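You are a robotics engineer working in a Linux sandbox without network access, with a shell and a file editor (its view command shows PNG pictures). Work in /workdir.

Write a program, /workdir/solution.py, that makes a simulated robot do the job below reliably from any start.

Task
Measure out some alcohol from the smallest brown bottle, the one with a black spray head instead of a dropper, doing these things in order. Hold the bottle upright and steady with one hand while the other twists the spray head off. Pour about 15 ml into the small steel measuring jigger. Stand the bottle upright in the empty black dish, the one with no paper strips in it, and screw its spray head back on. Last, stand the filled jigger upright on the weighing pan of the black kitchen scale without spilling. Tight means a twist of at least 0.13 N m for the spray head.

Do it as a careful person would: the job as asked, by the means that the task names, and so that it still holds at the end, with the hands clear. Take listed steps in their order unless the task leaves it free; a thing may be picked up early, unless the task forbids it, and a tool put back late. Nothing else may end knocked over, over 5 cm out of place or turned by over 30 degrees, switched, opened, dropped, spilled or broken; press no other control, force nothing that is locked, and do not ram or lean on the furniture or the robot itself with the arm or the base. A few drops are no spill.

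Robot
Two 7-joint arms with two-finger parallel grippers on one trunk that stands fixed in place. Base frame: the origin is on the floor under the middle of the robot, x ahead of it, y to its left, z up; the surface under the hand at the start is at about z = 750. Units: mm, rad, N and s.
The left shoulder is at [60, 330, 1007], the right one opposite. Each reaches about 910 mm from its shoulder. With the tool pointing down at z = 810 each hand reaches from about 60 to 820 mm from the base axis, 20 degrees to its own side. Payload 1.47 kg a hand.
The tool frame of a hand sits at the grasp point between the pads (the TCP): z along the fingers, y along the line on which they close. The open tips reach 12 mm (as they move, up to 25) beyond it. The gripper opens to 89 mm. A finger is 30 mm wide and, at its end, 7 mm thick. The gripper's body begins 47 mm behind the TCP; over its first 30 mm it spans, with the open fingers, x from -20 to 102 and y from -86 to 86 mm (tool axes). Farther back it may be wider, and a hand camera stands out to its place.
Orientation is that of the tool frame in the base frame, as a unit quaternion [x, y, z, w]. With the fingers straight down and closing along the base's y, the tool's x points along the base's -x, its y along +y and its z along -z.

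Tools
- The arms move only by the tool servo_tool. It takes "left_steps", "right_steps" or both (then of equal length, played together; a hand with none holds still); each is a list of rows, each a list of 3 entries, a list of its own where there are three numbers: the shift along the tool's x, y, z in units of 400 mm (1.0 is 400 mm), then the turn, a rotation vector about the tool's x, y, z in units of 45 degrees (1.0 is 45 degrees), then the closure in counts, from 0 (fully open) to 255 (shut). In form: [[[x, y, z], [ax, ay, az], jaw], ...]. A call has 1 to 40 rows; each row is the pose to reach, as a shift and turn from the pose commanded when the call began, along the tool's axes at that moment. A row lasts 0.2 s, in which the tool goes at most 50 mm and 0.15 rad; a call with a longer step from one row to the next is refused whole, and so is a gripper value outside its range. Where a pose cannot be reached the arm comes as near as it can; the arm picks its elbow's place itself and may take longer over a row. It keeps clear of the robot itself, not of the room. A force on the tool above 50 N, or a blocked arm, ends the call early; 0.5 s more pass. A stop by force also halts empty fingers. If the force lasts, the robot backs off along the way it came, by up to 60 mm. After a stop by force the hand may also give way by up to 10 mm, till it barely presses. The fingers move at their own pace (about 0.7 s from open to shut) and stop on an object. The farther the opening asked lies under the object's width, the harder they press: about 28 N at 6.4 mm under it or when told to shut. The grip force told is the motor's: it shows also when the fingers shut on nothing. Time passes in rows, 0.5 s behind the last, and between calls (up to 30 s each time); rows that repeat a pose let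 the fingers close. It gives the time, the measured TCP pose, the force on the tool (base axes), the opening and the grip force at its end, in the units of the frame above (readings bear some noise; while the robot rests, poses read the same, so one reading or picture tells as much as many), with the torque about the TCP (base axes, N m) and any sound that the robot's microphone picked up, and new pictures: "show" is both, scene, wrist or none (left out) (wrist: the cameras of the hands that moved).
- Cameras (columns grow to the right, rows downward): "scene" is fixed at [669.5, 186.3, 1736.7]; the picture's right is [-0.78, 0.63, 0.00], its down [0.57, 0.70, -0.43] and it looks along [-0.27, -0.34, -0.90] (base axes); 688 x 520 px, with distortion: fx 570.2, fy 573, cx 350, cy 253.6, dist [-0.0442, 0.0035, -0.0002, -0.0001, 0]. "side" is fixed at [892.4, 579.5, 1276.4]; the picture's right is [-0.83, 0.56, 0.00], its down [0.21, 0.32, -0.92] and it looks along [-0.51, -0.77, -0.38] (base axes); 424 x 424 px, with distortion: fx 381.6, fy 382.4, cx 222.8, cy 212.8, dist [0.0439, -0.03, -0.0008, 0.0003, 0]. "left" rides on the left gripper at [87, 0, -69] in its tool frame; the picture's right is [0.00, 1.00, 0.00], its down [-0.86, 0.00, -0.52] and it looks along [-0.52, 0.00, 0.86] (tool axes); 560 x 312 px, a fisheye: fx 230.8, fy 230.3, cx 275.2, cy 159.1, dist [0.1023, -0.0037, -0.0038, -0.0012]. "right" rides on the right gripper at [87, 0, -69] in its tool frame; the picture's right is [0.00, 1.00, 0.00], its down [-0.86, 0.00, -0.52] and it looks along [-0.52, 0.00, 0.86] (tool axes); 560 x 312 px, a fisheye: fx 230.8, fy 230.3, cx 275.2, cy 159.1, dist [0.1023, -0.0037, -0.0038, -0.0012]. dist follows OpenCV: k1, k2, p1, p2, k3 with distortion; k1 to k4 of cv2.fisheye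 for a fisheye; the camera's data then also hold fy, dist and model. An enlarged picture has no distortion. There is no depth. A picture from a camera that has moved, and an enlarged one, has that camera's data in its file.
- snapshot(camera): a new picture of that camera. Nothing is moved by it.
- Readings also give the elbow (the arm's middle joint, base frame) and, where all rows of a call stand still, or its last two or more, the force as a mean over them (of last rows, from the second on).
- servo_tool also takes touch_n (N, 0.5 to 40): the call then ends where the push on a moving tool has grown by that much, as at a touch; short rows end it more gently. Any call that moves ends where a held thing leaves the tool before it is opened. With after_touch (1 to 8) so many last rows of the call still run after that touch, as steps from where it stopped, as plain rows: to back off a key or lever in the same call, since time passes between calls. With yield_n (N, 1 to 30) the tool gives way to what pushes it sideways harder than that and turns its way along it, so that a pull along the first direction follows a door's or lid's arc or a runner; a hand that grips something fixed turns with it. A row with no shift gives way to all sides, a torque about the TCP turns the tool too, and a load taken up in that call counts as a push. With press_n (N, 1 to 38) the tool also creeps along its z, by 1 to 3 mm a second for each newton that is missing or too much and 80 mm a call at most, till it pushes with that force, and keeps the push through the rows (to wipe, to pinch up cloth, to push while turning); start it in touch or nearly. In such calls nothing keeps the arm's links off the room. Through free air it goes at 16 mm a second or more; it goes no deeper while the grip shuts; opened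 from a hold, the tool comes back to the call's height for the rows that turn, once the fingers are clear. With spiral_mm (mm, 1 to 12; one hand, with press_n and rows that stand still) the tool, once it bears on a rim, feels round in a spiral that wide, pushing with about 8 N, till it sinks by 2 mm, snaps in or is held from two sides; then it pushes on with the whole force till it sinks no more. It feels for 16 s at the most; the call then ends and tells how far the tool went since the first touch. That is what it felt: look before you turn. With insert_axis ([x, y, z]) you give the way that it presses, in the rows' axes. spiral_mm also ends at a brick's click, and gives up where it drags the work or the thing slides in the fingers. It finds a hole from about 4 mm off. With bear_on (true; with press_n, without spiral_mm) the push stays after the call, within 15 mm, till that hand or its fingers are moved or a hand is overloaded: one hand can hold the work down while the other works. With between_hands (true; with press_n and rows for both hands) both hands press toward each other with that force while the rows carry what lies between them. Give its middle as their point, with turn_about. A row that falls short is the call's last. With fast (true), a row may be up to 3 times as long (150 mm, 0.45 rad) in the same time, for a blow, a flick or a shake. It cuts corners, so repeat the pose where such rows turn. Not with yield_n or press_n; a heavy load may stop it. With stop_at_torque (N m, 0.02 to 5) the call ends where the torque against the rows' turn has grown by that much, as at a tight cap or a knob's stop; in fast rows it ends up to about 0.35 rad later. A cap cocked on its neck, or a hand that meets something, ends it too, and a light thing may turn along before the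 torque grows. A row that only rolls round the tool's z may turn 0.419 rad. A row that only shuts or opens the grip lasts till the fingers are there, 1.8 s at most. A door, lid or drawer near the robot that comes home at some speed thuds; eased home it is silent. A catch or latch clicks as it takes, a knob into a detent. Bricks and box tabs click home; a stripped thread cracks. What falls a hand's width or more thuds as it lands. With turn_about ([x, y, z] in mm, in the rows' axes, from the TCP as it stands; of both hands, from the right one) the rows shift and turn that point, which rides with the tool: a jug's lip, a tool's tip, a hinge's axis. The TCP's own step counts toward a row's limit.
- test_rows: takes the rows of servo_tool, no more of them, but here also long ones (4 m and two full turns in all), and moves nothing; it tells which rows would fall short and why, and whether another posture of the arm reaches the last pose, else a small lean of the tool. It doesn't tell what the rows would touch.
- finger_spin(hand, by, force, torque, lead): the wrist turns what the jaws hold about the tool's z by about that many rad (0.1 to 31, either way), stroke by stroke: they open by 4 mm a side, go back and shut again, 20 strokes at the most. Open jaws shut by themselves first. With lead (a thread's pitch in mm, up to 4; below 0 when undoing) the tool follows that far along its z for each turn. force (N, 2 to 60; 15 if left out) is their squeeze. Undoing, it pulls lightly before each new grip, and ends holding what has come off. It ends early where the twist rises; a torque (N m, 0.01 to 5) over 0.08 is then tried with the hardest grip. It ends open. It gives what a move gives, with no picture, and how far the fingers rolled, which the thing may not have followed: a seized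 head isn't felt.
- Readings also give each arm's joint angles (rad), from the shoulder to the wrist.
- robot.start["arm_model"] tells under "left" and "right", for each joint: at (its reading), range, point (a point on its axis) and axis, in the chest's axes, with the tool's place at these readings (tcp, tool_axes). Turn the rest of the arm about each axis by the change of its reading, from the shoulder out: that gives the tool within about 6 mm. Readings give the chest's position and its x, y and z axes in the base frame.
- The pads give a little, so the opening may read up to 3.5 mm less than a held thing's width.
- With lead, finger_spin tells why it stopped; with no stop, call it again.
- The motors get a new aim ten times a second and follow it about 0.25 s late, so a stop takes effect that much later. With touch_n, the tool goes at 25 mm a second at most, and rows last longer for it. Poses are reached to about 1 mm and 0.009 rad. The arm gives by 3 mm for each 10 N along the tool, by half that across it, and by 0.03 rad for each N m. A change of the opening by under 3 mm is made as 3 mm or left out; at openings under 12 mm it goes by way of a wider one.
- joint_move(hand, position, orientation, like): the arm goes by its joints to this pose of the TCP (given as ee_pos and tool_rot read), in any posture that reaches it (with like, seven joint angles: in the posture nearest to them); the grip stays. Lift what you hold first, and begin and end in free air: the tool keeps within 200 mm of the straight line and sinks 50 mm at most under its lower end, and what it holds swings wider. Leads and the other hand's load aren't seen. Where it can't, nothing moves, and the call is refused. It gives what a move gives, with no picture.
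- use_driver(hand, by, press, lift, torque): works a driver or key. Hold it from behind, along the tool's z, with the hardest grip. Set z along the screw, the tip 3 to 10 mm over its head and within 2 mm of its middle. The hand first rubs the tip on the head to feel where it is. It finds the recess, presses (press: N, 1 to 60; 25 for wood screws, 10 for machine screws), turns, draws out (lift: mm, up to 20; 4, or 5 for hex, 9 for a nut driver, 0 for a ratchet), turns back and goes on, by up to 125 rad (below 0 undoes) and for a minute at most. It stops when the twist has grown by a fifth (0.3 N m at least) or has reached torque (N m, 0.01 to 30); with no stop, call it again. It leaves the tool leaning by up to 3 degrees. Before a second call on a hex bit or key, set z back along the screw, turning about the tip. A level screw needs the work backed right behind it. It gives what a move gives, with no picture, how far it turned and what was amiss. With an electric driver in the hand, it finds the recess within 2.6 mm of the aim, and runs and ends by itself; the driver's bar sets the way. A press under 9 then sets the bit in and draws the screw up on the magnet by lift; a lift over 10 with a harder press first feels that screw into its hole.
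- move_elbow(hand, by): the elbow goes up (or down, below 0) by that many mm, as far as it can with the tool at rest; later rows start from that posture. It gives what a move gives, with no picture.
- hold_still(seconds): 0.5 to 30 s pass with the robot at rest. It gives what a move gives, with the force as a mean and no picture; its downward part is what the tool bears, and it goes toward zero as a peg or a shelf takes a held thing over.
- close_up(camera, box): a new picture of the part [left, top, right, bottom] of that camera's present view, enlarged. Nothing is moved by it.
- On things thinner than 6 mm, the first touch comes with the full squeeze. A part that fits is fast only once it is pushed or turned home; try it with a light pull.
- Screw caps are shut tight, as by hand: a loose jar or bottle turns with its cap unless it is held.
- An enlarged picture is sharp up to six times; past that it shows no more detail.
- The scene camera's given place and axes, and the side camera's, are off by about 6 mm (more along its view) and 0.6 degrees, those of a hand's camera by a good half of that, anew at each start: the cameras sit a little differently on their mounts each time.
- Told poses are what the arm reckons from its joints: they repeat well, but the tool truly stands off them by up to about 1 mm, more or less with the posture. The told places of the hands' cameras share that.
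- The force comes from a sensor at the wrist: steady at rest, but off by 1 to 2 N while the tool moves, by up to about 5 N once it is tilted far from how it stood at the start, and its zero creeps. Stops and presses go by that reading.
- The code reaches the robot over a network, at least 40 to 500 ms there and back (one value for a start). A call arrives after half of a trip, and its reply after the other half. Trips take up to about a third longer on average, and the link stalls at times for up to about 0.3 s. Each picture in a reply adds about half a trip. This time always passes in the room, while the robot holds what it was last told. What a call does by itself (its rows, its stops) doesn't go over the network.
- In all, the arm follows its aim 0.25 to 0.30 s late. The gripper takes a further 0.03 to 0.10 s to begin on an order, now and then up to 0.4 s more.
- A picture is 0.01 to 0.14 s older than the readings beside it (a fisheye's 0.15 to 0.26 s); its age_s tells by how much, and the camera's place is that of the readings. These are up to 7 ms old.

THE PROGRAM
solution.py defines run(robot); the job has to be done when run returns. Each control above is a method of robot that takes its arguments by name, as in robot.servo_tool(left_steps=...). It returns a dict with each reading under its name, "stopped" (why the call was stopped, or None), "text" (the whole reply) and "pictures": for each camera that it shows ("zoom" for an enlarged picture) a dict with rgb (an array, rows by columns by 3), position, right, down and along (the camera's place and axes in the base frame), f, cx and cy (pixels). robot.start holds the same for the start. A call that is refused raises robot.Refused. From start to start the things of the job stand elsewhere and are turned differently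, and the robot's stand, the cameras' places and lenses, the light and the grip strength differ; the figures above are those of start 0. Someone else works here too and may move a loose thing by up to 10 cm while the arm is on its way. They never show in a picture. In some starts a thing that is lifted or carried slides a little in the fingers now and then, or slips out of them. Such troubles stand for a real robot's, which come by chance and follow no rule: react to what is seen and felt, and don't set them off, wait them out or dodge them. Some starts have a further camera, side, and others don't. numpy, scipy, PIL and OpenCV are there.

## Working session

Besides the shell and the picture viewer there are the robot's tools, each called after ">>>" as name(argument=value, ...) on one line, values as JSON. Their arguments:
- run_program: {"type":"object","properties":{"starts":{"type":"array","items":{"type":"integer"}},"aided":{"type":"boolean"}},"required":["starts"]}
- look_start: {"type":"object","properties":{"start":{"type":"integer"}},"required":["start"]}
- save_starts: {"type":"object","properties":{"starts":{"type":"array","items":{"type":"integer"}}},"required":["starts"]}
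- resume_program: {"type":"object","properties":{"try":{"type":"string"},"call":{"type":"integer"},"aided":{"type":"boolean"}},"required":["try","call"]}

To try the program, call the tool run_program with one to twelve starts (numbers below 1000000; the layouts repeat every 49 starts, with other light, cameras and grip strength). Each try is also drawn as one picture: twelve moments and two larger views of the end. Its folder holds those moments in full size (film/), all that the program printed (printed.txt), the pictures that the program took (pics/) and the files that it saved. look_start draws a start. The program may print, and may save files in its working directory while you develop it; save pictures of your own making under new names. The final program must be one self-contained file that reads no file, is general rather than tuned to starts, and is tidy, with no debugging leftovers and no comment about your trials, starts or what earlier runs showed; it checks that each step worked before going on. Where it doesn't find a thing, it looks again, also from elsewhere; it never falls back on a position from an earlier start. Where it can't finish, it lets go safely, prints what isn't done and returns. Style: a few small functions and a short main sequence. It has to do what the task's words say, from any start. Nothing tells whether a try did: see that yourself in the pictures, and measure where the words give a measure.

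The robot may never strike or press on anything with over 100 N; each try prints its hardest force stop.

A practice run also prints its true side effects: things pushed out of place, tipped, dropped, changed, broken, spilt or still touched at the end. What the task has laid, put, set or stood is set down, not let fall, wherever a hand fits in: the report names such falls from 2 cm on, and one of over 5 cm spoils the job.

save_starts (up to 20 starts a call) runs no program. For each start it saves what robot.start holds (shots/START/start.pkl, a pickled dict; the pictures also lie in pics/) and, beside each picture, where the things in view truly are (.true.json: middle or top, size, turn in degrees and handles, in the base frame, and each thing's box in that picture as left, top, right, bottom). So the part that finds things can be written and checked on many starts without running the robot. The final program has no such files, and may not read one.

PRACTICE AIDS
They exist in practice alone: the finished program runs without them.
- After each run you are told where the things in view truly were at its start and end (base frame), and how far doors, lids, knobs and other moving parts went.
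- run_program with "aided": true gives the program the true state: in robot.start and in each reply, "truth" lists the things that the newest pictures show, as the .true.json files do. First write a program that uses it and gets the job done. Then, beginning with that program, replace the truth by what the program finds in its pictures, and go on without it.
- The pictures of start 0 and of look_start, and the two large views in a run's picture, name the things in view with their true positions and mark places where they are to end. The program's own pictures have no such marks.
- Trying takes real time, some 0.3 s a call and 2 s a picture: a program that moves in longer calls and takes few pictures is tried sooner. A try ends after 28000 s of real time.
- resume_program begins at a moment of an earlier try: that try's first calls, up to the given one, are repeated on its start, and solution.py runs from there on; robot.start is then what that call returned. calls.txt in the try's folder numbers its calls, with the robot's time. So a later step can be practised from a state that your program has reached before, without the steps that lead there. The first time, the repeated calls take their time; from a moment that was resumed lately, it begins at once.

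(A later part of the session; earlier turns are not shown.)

```bash
cd /workdir && cat src/a_base.py src/b_chain.py
```

```text
"""Measure 15 ml out of the spray bottle into the jigger, close the bottle in the empty dish, weigh the jigger.

Lengths are in mm and angles in degrees. A pose is (x, y, z, heading, pitch): the fingers point along the
heading, so many degrees below level, and close along a level line. A place is (x, y, z, yaw) of a thing's foot.
"""
from collections import namedtuple
from contextlib import suppress

import cv2
import numpy as np
from scipy import ndimage
from scipy.spatial.transform import Rotation

TABLE = 750.0
UP = np.array([0.0, 0.0, 1.0])
# the thing held, the hand's pitch, the height of the grasp, how far the thing's axis lies beyond the TCP,
# the opening to come in with and the width held
Grip = namedtuple('Grip', 'thing pitch height depth opening width')
GRIP = {'bottle': Grip('bottle', 15, 40, 8, 62, 37.2),
        'jigger': Grip('jigger', 30, 36, 5, 60, 30.4),
        'head': Grip('head', 15, 85, 15, 50, 22),
        'twist': Grip('head', 90, 93, 0, 36, 22),
        'fallen bottle': Grip('fallen bottle', 50, 29, 0, 80, 37.2),
        'fallen jigger': Grip('fallen jigger', 50, 29, 0, 80, 32.5),
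        'fallen head': Grip('fallen head', 50, 29, 0, 60, 22),
        'raise bottle': Grip('fallen bottle', 105, 21, 8, 56, 37.2),
        'raise jigger': Grip('fallen jigger', 120, 26.5, 5, 56, 32.5),
        'raise head': Grip('fallen head', 105, 13, 15, 44, 22)}
CARRY = 140     # lift that clears the other things
STROKE = 35     # the twisting hand turns this far either way before it would meet the holding hand's camera
LOSS = 'the held thing left the tool'


class Failed(Exception):
    """A step did not work out."""


class Unreachable(Failed):
    """No hand gets at a thing."""


class Slipped(Failed):
    """What a hand held has slipped out of it."""


# ---------------------------------------------------------------- poses and paths

def pointing(heading, pitch):
    heading, pitch = np.broadcast_arrays(np.radians(heading), np.radians(pitch))
    return np.stack([np.cos(heading) * np.cos(pitch), np.sin(heading) * np.cos(pitch), -np.sin(pitch)], -1)


def frame(pose):
    heading, pitch = pose[..., 3], pose[..., 4]
    return np.stack([pointing(heading, pitch - 90), pointing(heading - 90, 0), pointing(heading, pitch)], -1)


def grasp(kind, foot, heading, up=0, back=0, tilt=0):
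    """Pose of a hand that holds a thing whose foot is there, or that waits so far above and behind it."""
    _, pitch, height, depth, _, _ = GRIP[kind]
    tcp = (np.asarray(foot)[..., :3] + UP * up + height * pointing(heading, tilt - 90)
           - (depth + back) * pointing(heading, pitch + tilt))
    return np.stack(np.broadcast_arrays(*np.moveaxis(tcp, -1, 0), heading, pitch + tilt), -1)


def approach(kind, foot, heading):
    """Key poses on the way to a thing: high up, where the camera sees all of it, and at it."""
    return [grasp(kind, foot, heading, 190, 60), grasp(kind, foot, heading, 30, 90), grasp(kind, foot, heading)]


def pouring(jigger, heading, tilt):
    """Pose that keeps the tilted bottle's lip over the jigger's middle and its body clear of the rim."""
    height = np.interp(tilt, [0, 45, 65, 75, 90, 110], [115, 62, 30, 21, 15, 10])
    lip = jigger[:3] + UP * (85 + height) + 2 * pointing(heading, 0)
    return grasp('bottle', lip - 80 * pointing(heading, tilt - 90) - 7 * pointing(heading, tilt), heading, tilt=tilt)


def trace(keys, step, turn):
    """Poses along straight legs between key poses, at most `step` and `turn` apart."""
    way = []
    for start, end in zip(keys, keys[1:]):
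        leg = np.asarray(end) - start
        count = max(np.linalg.norm(leg[..., :3], axis=-1).max() / step,
                    np.linalg.norm(leg[..., 3:], axis=-1).max() / turn)
        way += [start + leg * part for part in np.linspace(0, 1, int(count) + 2)[1:]]
    return way


class Chain:
    """An arm's kinematics, to foresee whether the servo gets along a path."""

    # balls (x, y, z, radius) that stand for the hand, in the tool frame
    HAND = np.array([[0, 36, 10, 8], [0, -36, 10, 8], [0, 38, -15, 9], [0, -38, -15, 9], [0, 48, -45, 18],
                     [0, -48, -45, 18], [0, 0, -85, 42], [-36, 0, -90, 22], [0, 0, -150, 42], [87, 0, -75, 20]])

    def __init__(self, start, side):
        model, chest = start['arm_model'][side], np.array(start['chest position'])
        self.zero, (self.low, self.high) = np.array(model['at']), np.array(model['range']).T
        self.points, self.axes = model['point'] + chest, np.array(model['axis'])
        self.tcp, self.tool = model['tcp'] + chest, np.array(model['tool_axes']).T
        self.cross = np.cross(np.eye(3), self.axes[:, None])
        self.columns = [(*(arm['point'][0] + chest)[:2], 80, 1080) for arm in start['arm_model'].values()]

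    def forward(self, angles):
        """TCP, tool axes, joint places and joint axes for each row of joint angles."""
        turn = (angles - self.zero)[..., None, None]
        turns = np.eye(3) + np.sin(turn) * self.cross + (1 - np.cos(turn)) * (self.cross @ self.cross)
        rotation, shift, points, axes = np.tile(np.eye(3), (len(angles), 1, 1)), 0, [], []
        for joint in range(7):
            points.append(rotation @ self.points[joint] + shift)
            axes.append(rotation @ self.axes[joint])
            rotation = rotation @ turns[:, joint]
            shift = points[-1] - rotation @ self.points[joint]
        return rotation @ self.tcp + shift, rotation @ self.tool, np.stack(points, 1), np.stack(axes, 1)

    def solve(self, poses, angles, rounds):
        """Least-motion steps of the joints toward the poses."""
        for _ in range(rounds):
            tcp, tool, points, axes = self.forward(angles)
            error = np.hstack([(poses[:, :3] - tcp) / 300, np.cross(tool, frame(poses), axis=1).sum(2) / 2])
            effect = np.concatenate([np.cross(axes, tcp[:, None] - points) / 300, axes], 2)
            normal = effect.transpose(0, 2, 1) @ effect + 1e-3 * np.eye(6)
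            step = (effect @ np.linalg.solve(normal, error[..., None]))[..., 0]
            step /= np.maximum(1, np.abs(step).max(1, keepdims=True) / 0.4)
            angles = np.clip(angles + step, self.low, self.high)
        return angles

    def margins(self, poses, angles, obstacles):
        """Reserves (1 or more is ample, below 0 fails) in reach, joint range, height and clearance."""
        tcp, tool, points, _ = self.forward(angles)
        miss = np.linalg.norm(tcp - poses[:, :3], axis=1) + 100 * np.abs(tool - frame(poses)).max((1, 2))
        balls = np.hstack([tcp[:, None] + self.HAND[:, :3] @ tool.transpose(0, 2, 1), points[:, 5:6]])
        x, y, radius, top = np.array([*obstacles, *self.columns]).T[..., None, None]
        beside, above = np.hypot(balls[..., 0] - x, balls[..., 1] - y) - radius, balls[..., 2] - top
        gaps = np.hypot(np.maximum(beside, 0), np.maximum(above, 0)).min(0) - [*self.HAND[:, 3], 60]
        return np.stack([2 - miss / 2, np.minimum(angles - self.low, self.high - angles).min(1) / 0.4 - 0.1,
                         (2.8 - angles[:, 3]) / 0.3, (points[:, 5, 2] - TABLE - 65) / 60,
                         (points[:, 3, 2] - TABLE - 130) / 80, gaps[:, :4].min(1) / 15, gaps[:, 4:].min(1) / 30], 1)

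    def cost(self, keys, angles, obstacles):
        """How tight each path is for an arm that sets out in those postures; infinite where it fails."""
        alive, worst = np.arange(len(angles)), np.ones((len(angles), 7))
        for poses in [keys[0], *trace(keys, 50, 10)]:
            before, angles = angles, self.solve(poses[alive], angles, 2)
            worst[alive] = np.minimum(worst[alive], self.margins(poses[alive], angles, obstacles))
            good = (worst[alive].min(1) > 0) & (np.abs(angles - before).max(1) < 0.5)
            alive, angles = alive[good], angles[good]
            if not len(alive):
                break
        cost = np.full(len(worst), np.inf)
        cost[alive] = ((1 - worst[alive]) ** 2).sum(1)
        return cost

    def postures(self, poses, now):
        """One posture for each pose, found from a random guess or from the present one."""
        guesses = 0.8 * np.random.default_rng(0).uniform(self.low, self.high, (len(poses), 7))
        guesses[::5] = now
        return self.solve(poses, guesses, 25)
```

```bash
cd /workdir && cat src/c_vision.py
```

```text
# ---------------------------------------------------------------- seeing

GREY, BLUE, SALMON = np.array([[1 / 3] * 3, [0, 0, 1], [4, -3.5, 0]])


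class View:
    """A picture together with the camera that took it."""

    def __init__(self, picture, shift=0):
        self.picture, self.rgb = picture, picture['rgb'].astype(np.float32)
        self.eye = np.array(picture['position']) + shift
        self.axes = np.array([picture['right'], picture['down'], picture['along']])

    def project(self, points):
        lens = self.picture
        x, y, z = np.moveaxis((points - self.eye) @ self.axes.T, -1, 0)
        off = np.hypot(x, y) + 1e-9
        angle = np.minimum(np.arctan2(off, z), 1.5)
        fisheye = lens.get('model') == 'fisheye'
        scale = (angle * np.polyval([*lens['dist'][::-1], 1], angle ** 2) if fisheye else np.tan(angle)) / off
        return lens['cy'] + lens.get('fy', lens['f']) * scale * y, lens['cx'] + lens['f'] * scale * x

    def sample(self, image, points):
        """The image's values where the points appear; NaN outside the picture."""
        return ndimage.map_coordinates(image, self.project(points), order=1, cval=np.nan)

    def contrast(self, points, normals, gap, tint):
        """From -1 to 1: how much more of the tint there is `gap` mm along each normal than against it."""
        rays = points - self.eye
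        far = np.linalg.norm(rays, axis=-1, keepdims=True)
        seen = (normals ** 2).sum(-1, keepdims=True) - ((normals * rays).sum(-1, keepdims=True) / far) ** 2
        across = gap * normals / np.sqrt(np.maximum(seen, 0.1))
        blur = max(0.5, 0.4 * gap * self.picture['f'] / np.median(far))
        tone = np.log(cv2.GaussianBlur(self.rgb, (0, 0), blur) + 20) @ tint
        return np.tanh((self.sample(tone, points + across) - self.sample(tone, points - across)) / 0.6)


def round_outline(walls, rims):
    """Outline of a round thing, as points and outward normals for given places and a given eye.

    Walls are (z, r, z, r, samples). Rims are (z, r, from, to, samples), in degrees from the side that faces
    an eye above them.
    """
    z, r, slope = np.vstack([np.linspace((z0, r0, (r1 - r0) / (z1 - z0)), (z1, r1, (r1 - r0) / (z1 - z0)), 2 * n + 1)[1::2]
                             for z0, r0, z1, r1, n in walls] + [np.zeros((0, 3))]).T
    rim_z, rim_r, rim_angle = np.vstack([np.linspace((h, size, a0), (h, size, a1), n)
                                         for h, size, a0, a1, n in rims] + [np.zeros((0, 3))]).T

    def outline(places, eye):
        x, y, height = (eye - places[:, :3]).T[..., None]
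        graze = np.degrees(np.arccos(np.clip((r + slope * (height - z)) / np.hypot(x, y), -1, 1)))
        angles = np.hstack([graze, -graze, rim_angle + 180 * (height < rim_z)])
        out = pointing(np.degrees(np.arctan2(y, x)) + angles, 0)
        points = places[:, None, :3] + out * np.r_[r, r, rim_r][:, None] + UP * np.r_[z, z, rim_z][:, None]
        return points, out - UP * np.r_[slope, slope, 0.5 * np.cos(np.radians(rim_angle))][:, None]
    return outline


def fallen(outline, radius, middle):
    """Outline of a round thing on its side, its top toward the yaw; its place is `middle` mm along it."""
    def on_side(places, eye):
        axes = frame(np.c_[places, np.zeros(len(places))])
        foot = places[:, None, :3] + UP * radius - middle * axes[:, None, :, 2]
        points, normals = outline(0 * places, ((eye - foot) @ axes)[:, 0])
        return foot + points @ axes.transpose(0, 2, 1), normals @ axes.transpose(0, 2, 1)
    return on_side


def scale_outline(places, eye):
    side, along = np.repeat([0, 90, 180, 270], 5), np.tile(np.linspace(-0.8, 0.8, 5), 4)[:, None]
    out, reach = pointing(places[:, 3:] + side, 0), np.where(side % 180, 85, 110)[:, None]
    points = places[:, None, :3] + out * reach + np.cross(UP, out) * along * (195 - reach)
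    points[..., 2] += np.where(((eye - points) * out).sum(-1) > 0, 4, 18)
    return points, out


def finger_outline(tool):
    """Outline of the wide open fingertips of a hand with these axes."""
    edges = [((-14.3, 44.7, -24), (-14.3, 44.7, 6), (0, -1, 0)), ((-10, 44.3, 9.8), (12, 44.3, 9.8), (0, -1, 0)),
             ((15.7, 47, 9.3), (15.7, 50.5, 9.3), (0, 0, 1)), ((15.7, 51.2, -6), (15.7, 51.2, 8), (0, 1, 0))]
    finger = np.vstack([np.linspace((start, out), (end, out), 5) for start, end, out in edges])
    points, normals = (np.vstack([finger, finger * [1, -1, 1]]) @ tool.T).transpose(1, 0, 2)
    return lambda places, eye: (places[:, None, :3] + points, normals)


def against(outline, tint=BLUE):
    """The pattern of a thing with this outline that has less of the tint than what lies round it."""
    return lambda view, places, gap: view.contrast(*outline(places, view.eye), gap, tint)


def fallen_jigger(view, places, gap):
    """The steel mirrors the table, but for a grey band on top; its very edge may be lighter or darker."""
    band, edge = (fallen(round_outline([(0, 19.7 * part, 32, 12.5 * part, 3), (32, 12.5 * part, 85, 19.7 * part, 5)],
                                       [(0, 19.7, -50, 50, 3), (85, 19.7, 130, 230, 3)]), 19.7, 36) for part in (0.72, 1))
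    return np.hstack([against(band, SALMON)(view, places, max(gap, 2)), abs(against(edge, 2 * BLUE)(view, places, gap))])


BOTTLE = round_outline([(3, 18.6, 56, 18.6, 5), (70, 11, 82, 11, 1), (94, 6.9, 110, 6.9, 2)],
                       [(1, 18, -60, 60, 5), (112.5, 6.7, 130, 230, 3), (57, 18, 105, 125, 2), (57, 18, 235, 255, 2)])
JIGGER = round_outline([(0, 19.7, 32, 12.5, 1), (32, 12.5, 70, 17.6, 1)], [(0, 19.7, -40, 40, 3), (85, 19.3, 0, 330, 12)])
HEAD = round_outline([(66, 10.7, 82, 10.7, 3), (94, 6.9, 112, 6.9, 3)], [(66, 10.7, -50, 50, 3), (112.5, 6.7, 140, 220, 2)])
DISH = round_outline([(5, 49, 30, 51.5, 1)], [(30, 51.5, 90, 270, 9), (2, 48, -50, 50, 5)])
NECK = against(round_outline([], [(80, 9, 105, 255, 21)]), GREY)
RIM = against(round_outline([], [(85, 19.0, -130, 130, 24)]))
# a thing's size, its pattern from afar and from near by, the steps of the search, how far the thing is turned
# either way before it looks the same, and the match that proves it
Shape = namedtuple('Shape', 'radius height rough fine steps turn proof')
SHAPE = {'bottle': Shape(19, 110, against(BOTTLE), against(BOTTLE), (4, 2, 0.8), 0, 0.4),
         'jigger': Shape(20, 85, against(JIGGER), RIM, (4, 1, 0.4), 0, 0.46),
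         'dish': Shape(52, 30, against(DISH), against(DISH), (6, 3, 1.2), 0, 0.4),
         'scale': Shape(140, 18, against(scale_outline), against(scale_outline), (12, 6, 2.4), 90, 0.4),
         'fallen bottle': Shape(70, 37, *[against(fallen(BOTTLE, 18.3, 40))] * 2, (6, 3, 1.2), 180, 0.45),
         'fallen jigger': Shape(52, 40, fallen_jigger, fallen_jigger, (6, 3, 1.2), 180, 0.57),
         'fallen head': Shape(40, 22, *[against(fallen(HEAD, 10, 85))] * 2, (4, 2, 0.8), 180, 0.63)}


def grid(middle, reach, step):
    spans = [np.arange(-(size // step), size // step + 1) * step for size in reach]
    return middle + np.stack(np.meshgrid(*spans, indexing='ij'), -1)


def match(pattern, views, places, step):
    """How well a thing with this pattern explains the pictures (1 at best), for each place of a grid."""
    scores = []
    for part in np.array_split(places.reshape(-1, places.shape[-1]), 1 + places.size // 40000):
        marks = [pattern(view, part, max(0.8 * step, 0.5)) for view in views]
        scores.append(np.nansum(marks, (0, 2)) / np.maximum(np.isfinite(marks).sum((0, 2)), marks[0].shape[1]))
    return np.concatenate(scores).reshape(places.shape[:-1])


def fit(pattern, view, place, reach, steps):
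    """Search round a place on ever finer grids; gives the best match and its place."""
    for step in steps:
        places = grid(place, reach, step).reshape(-1, len(place))
        scores = match(pattern, [view], places, step)
        place, reach = places[scores.argmax()], np.sign(reach) * 2 * step
    return scores.max(), place


def strips(views, dish):
    """The share of a dish's inside that is white in every view; a highlight shows in only some."""
    inside = grid(np.zeros(3), [42, 42, 0], 3).reshape(-1, 3)
    inside = dish[:3] + inside[np.linalg.norm(inside, axis=1) < 42] + 20 * UP
    greys = [view.sample(view.rgb.min(2), inside) for view in views]
    return min([np.mean(grey > 130) for grey in greys if np.isfinite(grey).all()], default=1)


def candidates(kind, views, middle, reach):
    """Match, kind and place of the likeliest few places for a thing round about the middle."""
    shape = SHAPE[kind]
    places = grid(np.array([*middle[:2], TABLE, 0]), [*reach, 0, shape.turn], shape.steps[0])
    scores = match(shape.rough, views, places, shape.steps[0])
    around = ndimage.maximum_filter(scores.max(3, keepdims=True), 40 // shape.steps[0] + 5)
    peaks = (scores == around) & (scores > 0.75 * shape.proof)
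    best = np.argsort(-scores[peaks])[:6]
    note('rough', kind, *[(score, place[[0, 1, 3]]) for score, place in zip(scores[peaks][best], places[peaks][best])], pictures=views)
    return [(scores[peaks][number] / shape.proof, kind, places[peaks][number]) for number in best]


def cup_radius(height):
    return 11.7 + (height - 30) * 7.5 / 55


def measure(view, jigger):
    """Millilitres in the jigger: its rim tells where it is, the far edge of the grey surface how full."""
    _, place = fit(RIM, view, jigger[:3], [6, 6, 6], [1, 0.3])
    levels = np.arange(30, 75, 0.5)
    edges = [round_outline([], [(z, cup_radius(z), 125, 235, 23)])(place[None], view.eye) for z in levels]
    marks = -view.contrast(*np.concatenate(edges, 1), 0.5, GREY).mean(1)
    level = levels[marks.argmax()]
    note('level', _, place, level, marks.max(), pictures=[view])
    floor, top = cup_radius(30), cup_radius(level)
    return np.pi / 3 * (level - 30) * (floor ** 2 + floor * top + top ** 2) / 1000
```

```bash
cd /workdir && cat src/d_arm.py src/e_scene.py
```

```text
# ---------------------------------------------------------------- one arm

class Arm:
    def __init__(self, robot, side, readings):
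        self.robot, self.side, self.readings, self.jaw = robot, side, readings, 0
        self.sign, self.chain = (1 if side == 'left' else -1), Chain(robot.start, side)
        self.home = np.array([400, 520 * self.sign, 1100, -40 * self.sign, 65])
        self.first = View(robot.start['pictures'][side])
        self.mount = (self.first.eye - self.read('ee_pos')) @ self.tool(), self.first.axes @ self.tool()
        self.trust, self.mount_error = 0, np.zeros(3)
        self.calibrate(self.first.picture)

    def read(self, name):
        return np.array(self.readings[f'{self.side}_{name}'])

    def tool(self):
        return Rotation.from_quat(self.read('tool_rot')).as_matrix()

    def pose(self, heading=0):
        """The present pose, its heading told as near as may be to the given one."""
        tool = self.tool()
        turned, pitch = np.degrees([np.arctan2(tool[0, 1], -tool[1, 1]), np.arctan2(-tool[2, 2], tool[2, 0])])
        return np.array([*self.read('ee_pos'), heading + (turned - heading + 180) % 360 - 180, pitch])

    def bearing(self, place):
        x, y = place[:2] - self.chain.points[0, :2]
        return np.degrees(np.arctan2(y, x))

    def call(self, name, **arguments):
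        """Make a call that moves the arm; tells what stopped it."""
        try:
            self.readings.update(getattr(self.robot, name)(**arguments))
        except self.robot.Refused as reason:
            raise Unreachable(f'the {self.side} arm cannot make a move: {reason}') from None
        stopped = self.readings['stopped'] or ''
        if LOSS in stopped and f'{self.side} hand' in stopped:
            raise Slipped(f'the {self.side} hand lost what it held')
        return stopped

    def move(self, *keys, step=40, turn=8, **feel):
        """Servo through the poses. With a `feel` option, tells whether that stopped the move."""
        goal = np.asarray(keys[-1])
        way, stopped = np.array(trace([self.pose(keys[0][3]), *keys], step, turn) + [goal]), ''
        while len(way) and not stopped:
            tcp, tool, done = self.read('ee_pos'), self.tool(), 40 if len(way) <= 40 else 30
            turns = Rotation.from_matrix(tool.T @ frame(way[:done])).as_rotvec(degrees=True) / 45
            rows = [[a, b, self.jaw] for a, b in zip(((way[:done, :3] - tcp) @ tool / 400).tolist(), turns.tolist())]
            stopped = self.call('servo_tool', **{f'{self.side}_steps': rows}, **feel)
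            if LOSS in stopped:  # that of the other hand, so this one goes on
                stopped, done = '', np.abs(way - self.pose(way[0, 3])).sum(1).argmin()
            way = way[done:]
        if not feel and np.abs(self.pose(goal[3]) - goal).max() > 6:
            raise Failed(f'the {self.side} hand could not go where it should')
        return bool(stopped)

    def shift(self, offset, **options):
        return self.move(self.pose() + [*offset, 0, 0], **options)

    def stay(self, **feel):
        if LOSS in self.call('servo_tool', **{f'{self.side}_steps': [[[0, 0, 0], [0, 0, 0], self.jaw]] * 2}, **feel):
            self.stay(**feel)

    def grip(self, opening):
        self.jaw = float(np.clip(255 * (1 - opening / 88.8), 0, 255))
        self.stay()

    def loaded(self):
        return self.jaw == 255 and self.read('opening') > 8

    def holds(self, grip):
        return self.loaded() and abs(self.read('opening') - GRIP[grip].width) < 3

    def plan(self, keys, obstacles=(), extra=0, free=True):
        """Cost, number and first posture of the best path; keys is a list of key poses, one row for each path.

        Unless `free`, the arm has to servo there from its present posture.
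        """
        keys, now = np.array(keys), self.read('joint angles')
        if free:
            angles = self.chain.postures(keys[0], now)
        else:
            angles, keys = np.tile(now, (keys.shape[1], 1)), [np.array([self.pose(k[3]) for k in keys[0]]), *keys]
        costs = self.chain.cost(keys, angles, obstacles) + extra + 0.05 * np.linalg.norm(angles - now, axis=1)
        return costs.min(), costs.argmin(), angles[costs.argmin()]

    def swing(self, pose, **options):
        quaternion = Rotation.from_matrix(frame(pose)).as_quat()
        self.call('joint_move', hand=self.side, position=pose[:3].tolist(), orientation=quaternion.tolist(), **options)
        if np.abs(self.pose(pose[3]) - pose).max() > 6:
            raise Unreachable(f'the {self.side} arm could not take up its posture')

    def enter(self, pose, angles):
        """Go to a pose in a given posture, if need be by way of the hand's home."""
        try:
            self.swing(pose, like=angles.tolist())
        except Unreachable:
            self.swing(self.home)
            self.swing(pose, like=angles.tolist())

    def travel(self, *keys):
        """Go to the first pose, in a posture from which the servo gets on through the others."""
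        cost, _, angles = self.plan(np.repeat(np.array(keys, float)[:, None], 150, 1))
        if np.isinf(cost):
            raise Failed(f'out of the {self.side} arm\'s reach')
        self.enter(np.array(keys[0], float), angles)

    def park(self):
        if np.abs(self.pose() - self.home).max() > 6:
            self.travel(self.home)

    def overlook(self, point):
        """The view, above the fingers, from over a point of the table; None out of reach. A load is kept as it is."""
        loaded = self.loaded()
        heading, pitch = self.pose()[3:] if loaded else (self.bearing(point), 48)
        pose = np.array([*(point - 165 * pointing(heading, 0)[:2]), TABLE + 230, heading, pitch])
        cost, _, angles = self.plan([[pose] * 50], free=not loaded)
        if np.isinf(cost):
            return None
        if loaded:
            self.move(pose, step=25)
        else:
            self.enter(pose, angles)
        view = self.look()
        view.rgb = view.rgb[:200]
        return view

    def calibrate(self, picture):
        """Find how the camera truly sits on the hand from where it sees the open fingertips."""
        tcp = self.read('ee_pos')
        score, seen = fit(against(finger_outline(self.tool()), GREY), View(picture), tcp, [12, 12, 12], [1.5, 0.6, 0.2])
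        if score > self.trust:
            self.trust, self.mount_error = score, (tcp - seen) @ self.tool()

    def look(self):
        picture = self.robot.snapshot(camera=self.side)['pictures'][self.side]
        if self.trust < 0.7 and self.jaw == 0:
            self.calibrate(picture)
        return View(picture, self.tool() @ self.mount_error)

    def zoom(self, point, radius):
        """Enlarged view of a ball round a point."""
        local = (point - self.read('ee_pos')) @ self.tool() - self.mount_error - self.mount[0]
        middle = np.array(self.first.project(self.first.eye + self.mount[1] @ local @ self.first.axes))
        half = int(np.clip(self.first.picture['f'] * radius / np.linalg.norm(local), 40, 150))
        row, column = np.clip(middle, half, np.array(self.first.rgb.shape[:2]) - half).astype(int).tolist()
        reply = self.robot.close_up(camera=self.side, box=[column - half, row - half, column + half, row + half])
        return View(reply['pictures']['zoom'], self.tool() @ self.mount_error)


# ---------------------------------------------------------------- the table and what stands on it

class Scene:
    CELL = 10
    CELLS = grid(np.array([600, 0, TABLE]), [400, 600, 0], CELL)[:, :, 0]
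    LOOKOUTS = [(450, 190, 1100, 0, 75), (540, 190, 1030, 0, 35), (640, 150, 990, -15, 30), (380, 300, 1050, -40, 55)]

    def __init__(self, robot):
        readings = dict(robot.start)
        self.arms = [Arm(robot, 'left', readings), Arm(robot, 'right', readings)]
        self.places, (self.bare, self.foreign) = {}, np.zeros((2, *self.CELLS.shape[:2]))

    def other(self, arm):
        return self.arms[arm is self.arms[0]]

    def confirm(self, arm, kind, place, proof):
        """Look for a thing about a place in an enlarged picture, and note where it is."""
        shape = SHAPE[kind]
        view = arm.zoom(place[:3] + UP * shape.height / 2, shape.radius + 55)
        score, seen = fit(shape.fine, view, place, [30, 30, 0, shape.turn], shape.steps[1:])
        note('fine', kind, score, seen, pictures=[view])
        there = score > (proof if distance(seen, place) < 15 else shape.proof)
        if there:
            self.places[kind] = seen
        return there

    def sight(self, arm, kind):
        """Tells whether a thing is about where it was; for that, less proof will do."""
        return self.confirm(arm, kind, self.places[kind], 0.7 * SHAPE[kind].proof)

    def spot(self, arms, kinds, views, middle, reach):
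        """Tells whether a thing of these kinds is at one of the places where the views seem to show it."""
        found = [candidate for kind in kinds for candidate in candidates(kind, views, middle, reach)]
        for _, kind, place in sorted(found, key=lambda candidate: -candidate[0]):
            taken = any(distance(place, other) < other[2] for other in self.obstacles(kind))
            if taken or self.at(self.foreign, place[None, :3])[0] or kind == 'dish' and strips(views, place) > 0.03:
                continue
            if self.confirm(min(arms, key=lambda arm: distance(arm.pose(), place)), kind, place, SHAPE[kind].proof):
                return True
        return False

    def survey(self):
        """Find the things of the job, the bare parts of the table and those where other dark things stand."""
        missing, seen = ['scale', 'dish', 'bottle', 'jigger'], []
        for x, y, z, turn, pitch in self.LOOKOUTS:
            for arm in self.arms:
                arm.travel([x, y * arm.sign, z, turn * arm.sign, pitch])
            seen += [arm.look() for arm in self.arms]
            note('lookout', pictures=seen[-2:])
            missing = [kind for kind in missing if not self.spot(self.arms, [kind], seen[-2:], (600, 0), (400, 550))]
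            if len(seen) > 2 and not missing:
                return self.chart(seen)
        raise Failed(f'cannot find the {missing[0]}')

    def chart(self, views):
        """Note which cells show the table's colour, taken to be the commonest, and which are dark in every view."""
        colour = np.log([np.dstack([view.sample(plane, self.CELLS) for plane in cv2.split(view.rgb + 10)]) for view in views])
        hue, light = colour - colour.mean(3, keepdims=True), colour.mean(3)
        lit = light > np.nanmedian(light, (1, 2), keepdims=True) - 0.6
        usual = np.array([np.median(hues[cells], 0) for hues, cells in zip(hue, lit)])[:, None, None]
        self.bare[:] = (lit & (np.linalg.norm(hue - usual, axis=3) < 0.17)).any(0)
        dark = np.isfinite(light).any(0) & ~lit.any(0)
        self.foreign[:] = ndimage.binary_erosion(ndimage.binary_dilation(dark, iterations=5), iterations=4)
        for kind, place in self.places.items():
            self.foreign[np.linalg.norm(self.CELLS - place[:3], axis=2) < SHAPE[kind].radius + 25] = 0

    def search(self, arm, kind, last):
        """Find a thing again, standing or lying, at its last place or ever farther from it."""
        name = kind.split()[-1]
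        self.places.pop(kind, None)
        for middle in last[:2] + np.array([(0, 0), (0, -130), (0, 130), (130, 0), (-130, 0), (0, -300), (0, 300)]):
            views = [view for aside in (-70, 70) if (view := arm.overlook(middle + [0, aside]))]
            if views and self.spot([arm], SHAPE.keys() & {name, 'fallen ' + name}, views, middle, (170, 170)):
                return
        raise Failed(f'cannot find the {name} again')

    def at(self, chart, points):
        return ndimage.map_coordinates(chart, np.moveaxis(points - self.CELLS[0, 0], -1, 0)[:2] / self.CELL, order=0)

    def obstacles(self, but):
        """Upright cylinders (x, y, radius, top) for the known things but one."""
        found = []
        for kind, place in self.places.items():
            radius, height = SHAPE[kind][:2]
            if kind == 'scale':
                ahead, aside = pointing(place[3] + np.array([0, 90]), 0)[:, :2]
                found += [(*place[:2] + a * ahead + b * aside, 48, TABLE + height) for a in (-72, 0, 72) for b in (-47, 47)]
            elif kind != but:
                found.append((*place[:2], radius, place[2] + height))
        return found

    def clutter(self, place, headings):
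        """The share of the table that is not bare under a hand that comes in along each heading."""
        back, aside = grid(np.array([-130, 0]), [120, 60], 20).reshape(-1, 2).T[..., None, None]
        under = place[:3] + back * pointing(headings, 0) + aside * pointing(headings + 90, 0)
        return 1 - self.at(self.bare, under).mean(0)

    def stand(self, onto):
        """Where the foot of a thing goes that is stood in the dish, on the scale's pan or at a given place."""
        if not isinstance(onto, str):
            return onto
        place = self.places[onto]
        return place + [0, 0, 5, 0] if onto == 'dish' else place + [*(15 * pointing(place[3], 0) + 18 * UP), 0]

    def free_spots(self, kind):
        """Roomy bare places for a thing, in easy reach of both hands; the best comes first."""
        room = self.CELL * ndimage.distance_transform_edt(ndimage.binary_closing(self.bare))
        for x, y, radius, _ in self.obstacles(kind):
            room = np.minimum(room, np.linalg.norm(self.CELLS[..., :2] - [x, y], axis=2) - radius - 25)
        merit = np.minimum(room, 85) - 0.15 * np.linalg.norm(self.CELLS[..., :2] - [500, -50], axis=2)
        spots = []
        for _ in range(6):
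            spots.append(np.r_[self.CELLS.reshape(-1, 3)[merit.argmax()], 0])
            merit[np.linalg.norm(self.CELLS - spots[-1][:3], axis=2) < 60] = -np.inf
        return spots


def distance(place, other):
    return np.hypot(place[0] - other[0], place[1] - other[1])
```

```bash
cd /workdir && cat src/f_job.py
```

```text
# ---------------------------------------------------------------- taking and setting down

PROBES = [np.array([*(far * pointing(turn, 0)), 0]) for far, count in ((0, 1), (3.5, 6), (7, 9))
          for turn in np.arange(count) * 360 / count]


def scatter(middle, spread, seed):
    """Trial headings about a middle one, and a small cost for leaving it."""
    off = np.random.default_rng(seed).uniform(-1, 1, 2000)
    return middle + spread * off, 0.3 * off ** 2


def viewpoint(grip, place, heading):
    """Pose from which the camera sees a place past the thing that the hand carries."""
    return grasp(grip, place[:3] - 200 * pointing(heading, 0), heading, CARRY)


def put_paths(scene, arm, grip, onto):
    """Trial paths that set a held thing down, and their costs."""
    place = scene.stand(onto)
    heading, cost = scatter(arm.bearing(place), 90, 1)
    keys = [grasp(grip, place, heading, CARRY), *approach(grip, place, heading)[::-1]]
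    if isinstance(onto, str):
        keys.insert(0, viewpoint(grip, place, heading))
    return keys, cost + scene.clutter(place, heading) / 2


def plan_grasp(scene, grip, place, arms, onward):
    """Cost, arm, heading and posture of the grasp that best suits the paths which onward(arm) gives."""
    plans, half_turns = [], np.random.default_rng(2).integers(-2, 3, 2000)
    for arm in arms:
        middle, spread = {'fallen': (place[3] + 180 * half_turns, 35),
                          'raise': (place[3] + 360 * (half_turns // 2), 3)}.get(grip.split()[0], (arm.bearing(place), 60))
        heading, cost = scatter(middle, spread, 3)
        keys, more = onward(arm)
        cost, best, angles = arm.plan([*approach(grip, place, heading), grasp(grip, place, heading, CARRY), *keys],
                                      scene.obstacles(GRIP[grip].thing), cost + more + scene.clutter(place, heading))
        plans.append((cost, arm, heading[best], angles))
    note('plan', grip, place, [(c, a.side, h) for c, a, h, _ in plans])
    return min(plans, key=lambda plan: plan[0], default=(np.inf, None, 0, None))


def take(scene, grip, arms, onward):
    """Grasp a thing, looking at it on the way in. Gives the arm that holds it, or None if it has to be tried anew."""
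    kind = GRIP[grip].thing
    planned = scene.places[kind]
    cost, arm, heading, angles = plan_grasp(scene, grip, planned, arms, onward)
    if np.isinf(cost):
        raise Unreachable(f'cannot reach the {kind}')
    high, near, _ = approach(grip, planned, heading)
    scene.other(arm).park()
    arm.enter(high, angles)
    seen = scene.sight(arm, kind)
    if seen:
        arm.move(near)
        seen = scene.sight(arm, kind)
    place = scene.places[kind]
    turned = (place[3] - planned[3] + 180) % 360 - 180
    if seen and distance(place, planned) < 25 and abs(turned) < 15:
        arm.grip(GRIP[grip].opening)
        arm.move(grasp(grip, place, heading + turned, 20, 60), grasp(grip, place, heading + turned), step=20)
        arm.grip(0)
        if arm.holds(grip):
            return arm
        arm.grip(90)
        arm.move(near, step=20)
    arm.move(high)
    if not seen:
        scene.search(arm, kind, place)


def bring(scene, arm, kind, target, paths):
    """Carry a thing to the start of the best of paths(), and look at the target; gives that path's heading."""
    for _ in range(3):
        keys, extra = paths()
        cost, best, _ = arm.plan([key[:400] for key in keys], scene.obstacles(kind), extra[:400], free=False)
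        note('bring', kind, cost, keys[0][best])
        if np.isinf(cost):
            raise Failed(f'no way to bring the {kind} where it should go')
        arm.move(keys[0][best], step=25, turn=5)
        if not isinstance(target, str) or scene.sight(arm, target):
            return keys[0][best, 3]
        scene.search(arm, target, scene.places[target])
    raise Failed(f'cannot keep the {target} in sight')


def lower(arm, grip, place, heading, *keys):
    """Lower the held thing till it bears; gives how far above its due place that is. It may have slid in the hand."""
    if not arm.move(*keys, grasp(grip, place, heading, -15), step=2, touch_n=3):
        raise Failed(f'the {GRIP[grip].thing} did not come to bear')
    return arm.pose()[2] - grasp(grip, place, heading)[2]


def thread_tube(arm, grip, place, heading):
    """Lower the dip tube into the neck, till the collar bears. Its tip is bent aside, so it may take a few tries."""
    up = 100
    for offset in PROBES:
        arm.move(grasp(grip, place + offset, heading, up + 12), step=15)
        up = lower(arm, grip, place, heading, grasp(grip, place + offset, heading, 50), grasp(grip, place, heading, 30))
        if up < 45:
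            return up
        arm.shift(UP * 12)
    raise Failed('the dip tube does not go into the bottle')


def set_down(scene, arm, grip, onto):
    """Bring the held thing to where it is to go and stand it there."""
    kind = GRIP[grip].thing
    heading = bring(scene, arm, kind, onto, lambda: put_paths(scene, arm, grip, onto))
    place = scene.stand(onto)
    arm.move(grasp(grip, place, heading, CARRY), step=25)
    if grip == 'head':
        thread_tube(arm, grip, place, heading)
    else:
        arm.move(grasp(grip, place, heading, 45), step=15)
        if lower(arm, grip, place, heading) > 6:
            lower(arm, grip, place, heading)
        scene.places[kind] = place
    return place


def let_go(scene, arm, grip, place):
    """Open the hand and draw back; tells whether the thing is then seen where it was put."""
    high, near, _ = approach(grip, place, arm.pose()[3])
    arm.grip(GRIP[grip].opening)
    arm.move(near, step=20)
    arm.grip(90)
    seen = grip == 'head' or scene.sight(arm, grip)
    arm.move(high)
    return seen


def draw_back(arm):
    """Open the hand and get it clear of what may be next to it."""
    pose = arm.pose()
    arm.grip(90)
    arm.move(pose + [*(30 * UP - 70 * pointing(*pose[3:])), 0, 0], [*pose[:2], TABLE + 260, *pose[3:]], step=20)


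def carry(scene, kind, onto):
    """Take a thing and stand it elsewhere. One that has fallen is raised on the way, or first fetched nearer."""
    def take_for(grip, held, target):
        return take(scene, grip, scene.arms, lambda arm: put_paths(scene, arm, held, target)), held, target

    for _ in range(8):
        try:
            arm, held, target = take_for(kind if kind in scene.places else 'raise ' + kind, kind, onto)
        except Unreachable:
            if kind in scene.places:
                raise
            arm, held, target = take_for('fallen ' + kind, 'fallen ' + kind, scene.free_spots('fallen ' + kind)[0])
        if not arm:
            continue
        for form in (kind, 'fallen ' + kind):
            scene.places.pop(form, None)
        try:
            arm.shift(UP * CARRY, step=8)
            place = set_down(scene, arm, held, target)
        except Slipped:
            draw_back(arm)
            scene.search(arm, held, arm.pose())
            continue
        if not let_go(scene, arm, held, place):
            scene.search(arm, held, place)
        elif held == kind:
            return
    raise Failed(f'could not carry the {kind}')


# ---------------------------------------------------------------- the steps of the job

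def twist_path(place, heading):
    return [grasp('twist', place, heading + turn, up) for turn, up in ((0, 150), (STROKE, 0), (-STROKE, 0), (0, 150))]


def holders(scene, *places):
    """The hands that may hold the bottle at these places, because the other hand reaches its head."""
    return [scene.other(arm) for arm in scene.arms
            if all(np.isfinite(arm.plan(twist_path(place, scatter(arm.bearing(place), 180, 4)[0][:200]))[0])
                   for place in places)]


def pour_paths(scene, arm):
    """Trial paths that pour into the jigger and go on to the dish, and their costs."""
    jigger = scene.places['jigger']
    heading, cost = scatter(arm.bearing(jigger), 60, 5)
    keys, more = put_paths(scene, arm, 'bottle', 'dish')
    tilts = [pouring(jigger, heading, tilt) for tilt in (0, 45, 75, 105, 75, 45, 0)]
    return [viewpoint('bottle', jigger, heading), *tilts, *keys], cost + more


def lay_out(scene):
    """Bring the jigger and the shut bottle to where both hands can work on them."""
    def carry_bottle():
        spots = scene.free_spots('bottle')
        costs = [plan_grasp(scene, 'bottle', spot, holders(scene, spot, scene.stand('dish')),
                            lambda arm: pour_paths(scene, arm))[0] + 0.15 * rank for rank, spot in enumerate(spots)]
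        carry(scene, 'bottle', spots[np.argmin(costs)])

    try:
        carry(scene, 'jigger', scene.free_spots('jigger')[0])
    except Unreachable:  # the bottle may be in the way
        carry_bottle()
        carry(scene, 'jigger', scene.free_spots('jigger')[0])
    else:
        carry_bottle()


def hold_bottle(scene, arms):
    for _ in range(4):
        if 'bottle' not in scene.places:
            raise Failed('the bottle has fallen over')
        holder = take(scene, 'bottle', arms, lambda arm: pour_paths(scene, arm))
        if holder:
            return holder
    raise Failed('could not take hold of the bottle')


def grip_anew(arm, grip, opening, *keys):
    """Open the hand, move it through the poses and shut it; tells whether it holds the thing as it should."""
    arm.grip(opening)
    arm.move(*keys, step=15)
    arm.grip(0)
    return arm.holds(grip)


def grip_head(twister, place, heading, up):
    """Grip the spray head from above where it sits on the bottle; tells whether it is there."""
    twister.grip(40)
    twister.move(grasp('twist', place, heading, 40), step=15)
    twister.move(grasp('twist', place, heading, up), step=4, touch_n=8)
    twister.grip(0)
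    return twister.holds('twist')


def next_stroke(twister, pose):
    if not grip_anew(twister, 'twist', 32, pose):
        raise Failed('lost the grip on the spray head')


def unscrew(scene, holder):
    """Twist the spray head till it gives to a light pull, lift it out and wait with it at the side."""
    twister, heading, place = scene.other(holder), holder.pose()[3], scene.places['bottle']
    twister.travel(*twist_path(place, heading))
    if not grip_head(twister, place, heading - STROKE, 0):
        raise Failed('missed the spray head')
    for stroke in range(1, 13):
        try:
            twister.move(grasp('twist', place, heading + STROKE, 0.7 * stroke))
            if stroke > 4:
                before = twister.pose()[2]
                twister.shift(UP * 12, step=1.5, touch_n=3)
                if twister.pose()[2] > before + 4:
                    twister.move(grasp('twist', place, heading, 30), grasp('twist', place, heading, 150), step=10)
                    break
            next_stroke(twister, grasp('twist', place, heading - STROKE, 0.7 * stroke))
        except Slipped:
            if not grip_head(twister, place, heading - STROKE, 4):
                draw_back(twister)
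                break
    else:
        raise Failed('the spray head does not come off')
    twister.park()


def has_slid(holder):
    """Tells whether the open bottle's neck is seen lower in the hand than it should be."""
    due, tcp = grasp('bottle', np.zeros(3), 0), holder.read('ee_pos')
    turn = frame(due) @ holder.tool().T
    view = holder.zoom(tcp + (70 * UP - due[:3]) @ turn, 35)
    view.eye, view.axes = due[:3] + turn @ (view.eye - tcp), view.axes @ turn.T
    score, foot = fit(NECK, view, -18 * UP, [0, 2, 22], [1, 0.3])
    note('slid', score, foot, pictures=[view])
    return score > 0.5 and foot[2] < -6


def lift_bottle(scene, holder):
    """Bring the open bottle over the jigger, rightly held; gives the heading to pour along."""
    for _ in range(4):
        spot = scene.places.pop('bottle')
        try:
            holder.shift(UP * CARRY, step=8)
            heading = bring(scene, holder, 'bottle', 'jigger', lambda: pour_paths(scene, holder))
            jigger = scene.places['jigger']
            upright = pouring(jigger - [*(35 * pointing(heading, 0)), 0], heading, 0) + [0, 0, 15, 0, 0]
            holder.move(upright, pouring(jigger - [*(35 * pointing(heading, 0) - 25 * UP), 0], heading, 45), step=25, turn=5)
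            if not has_slid(holder) and scene.sight(holder, 'jigger'):
                return heading
            holder.move(upright, turn=5)
            let_go(scene, holder, 'bottle', set_down(scene, holder, 'bottle', spot))
        except Slipped:
            draw_back(holder)
            scene.search(holder, 'bottle', holder.pose())
        hold_bottle(scene, [holder])
    raise Failed('the bottle does not stay in the hand')


def pour(scene, holder):
    """Tilt the bottle little by little over the jigger, till the level in it is right."""
    heading = lift_bottle(scene, holder)
    jigger = scene.places['jigger']
    for tilt in np.arange(59, 112, 1.5):
        holder.move(pouring(jigger, heading, tilt), step=15, turn=2)
        volume = measure(holder.zoom(jigger[:3] + UP * 75, 36), jigger)
        note('pour', tilt, volume)
        if volume > 14:
            break
    holder.move(*(pouring(jigger, heading, back) for back in (tilt - 8, 60, 45, 0)))


def find_neck(holder, place):
    view = holder.zoom(place[:3] + UP * 80, 25)
    score, seen = fit(NECK, view, place, [10, 10, 0, 0], [1, 0.3])
    note('neck', 'bottle', score, seen, place, pictures=[view])
    return seen if score > 0.4 else place


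def seat_collar(twister, place, heading):
    """Feel round the neck's rim; tells whether the collar sank onto the thread."""
    for offset in PROBES[1:7:2]:
        rim = twister.pose()[2]
        twister.stay(press_n=5, spiral_mm=3)
        if twister.pose()[2] < max(rim - 5, grasp('twist', place, heading, 5)[2]):
            return True
        twister.shift(UP * 8)
        twister.move(grasp('twist', place + offset, heading, 22), step=5)
        lower(twister, 'twist', place + offset, heading)
    return False


def tighten(twister, place, heading):
    """Screw the seated head on; tells whether it got tight."""
    place, turned = np.r_[twister.pose()[:2], place[2:]], 0
    start, end = (grasp('twist', place, heading + turn, 1.5) for turn in (STROKE, -STROKE))
    for _ in range(12):
        tight = twister.move(twister.pose(heading) + [0, 0, -0.5, -2 * STROKE, 0], turn=4, stop_at_torque=0.3)
        turned += heading + STROKE - twister.pose(heading)[3]
        note('turned', turned, tight)
        if tight and turned > 200:
            return True
        next_stroke(twister, end if tight else start)
        if tight:  # too soon, so it is cocked and has to be backed off
            twister.move(start)
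    return False


def fetch_head(scene, holder, place, lost_at):
    """Leave the bottle for a while, pick up the fallen spray head and put it on the neck."""
    poses = approach('bottle', place, holder.pose()[3])
    let_go(scene, holder, 'bottle', place)
    holder.park()
    scene.search(scene.other(holder), 'head', lost_at)
    carry(scene, 'head', place)
    scene.other(holder).park()
    holder.travel(*poses)
    holder.move(poses[1])


def close_bottle(scene, holder, place, lost_at):
    """Screw the spray head back on the bottle that stands at this place."""
    twister, heading = scene.other(holder), holder.pose()[3]
    for _ in range(4):
        if not grip_anew(holder, 'bottle', 54, grasp('bottle', place, heading)):
            raise Failed('lost hold of the bottle')
        twister.travel(*twist_path(place, heading))
        held = tight = False
        with suppress(Slipped):
            if twister.loaded():
                place = lost_at = find_neck(holder, place)
                held = thread_tube(twister, 'twist', place, heading + STROKE) < 15 and twister.holds('twist')
        held = held or grip_head(twister, place, heading + STROKE, 3)
        with suppress(Slipped):
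            tight = held and seat_collar(twister, place, heading + STROKE) and tighten(twister, place, heading)
        twister.grip(45)
        twister.move(grasp('twist', place, twister.pose()[3], 150))
        twister.grip(90)
        twister.park()
        if tight:
            return
        if not held:
            fetch_head(scene, holder, place, lost_at)
    raise Failed('the spray head does not get tight')


def run(robot):
    scene = Scene(robot)
    scene.survey()
    lay_out(scene)
    holder = hold_bottle(scene, holders(scene, scene.places['bottle'], scene.stand('dish')))
    unscrew(scene, holder)
    lost_at = (holder.pose() + scene.other(holder).pose()) / 2
    pour(scene, holder)
    place = set_down(scene, holder, 'bottle', 'dish')
    close_bottle(scene, holder, place, lost_at)
    note('in dish', let_go(scene, holder, 'bottle', place))
    carry(scene, 'jigger', 'scale')
    for arm in scene.arms:
        arm.park()
```

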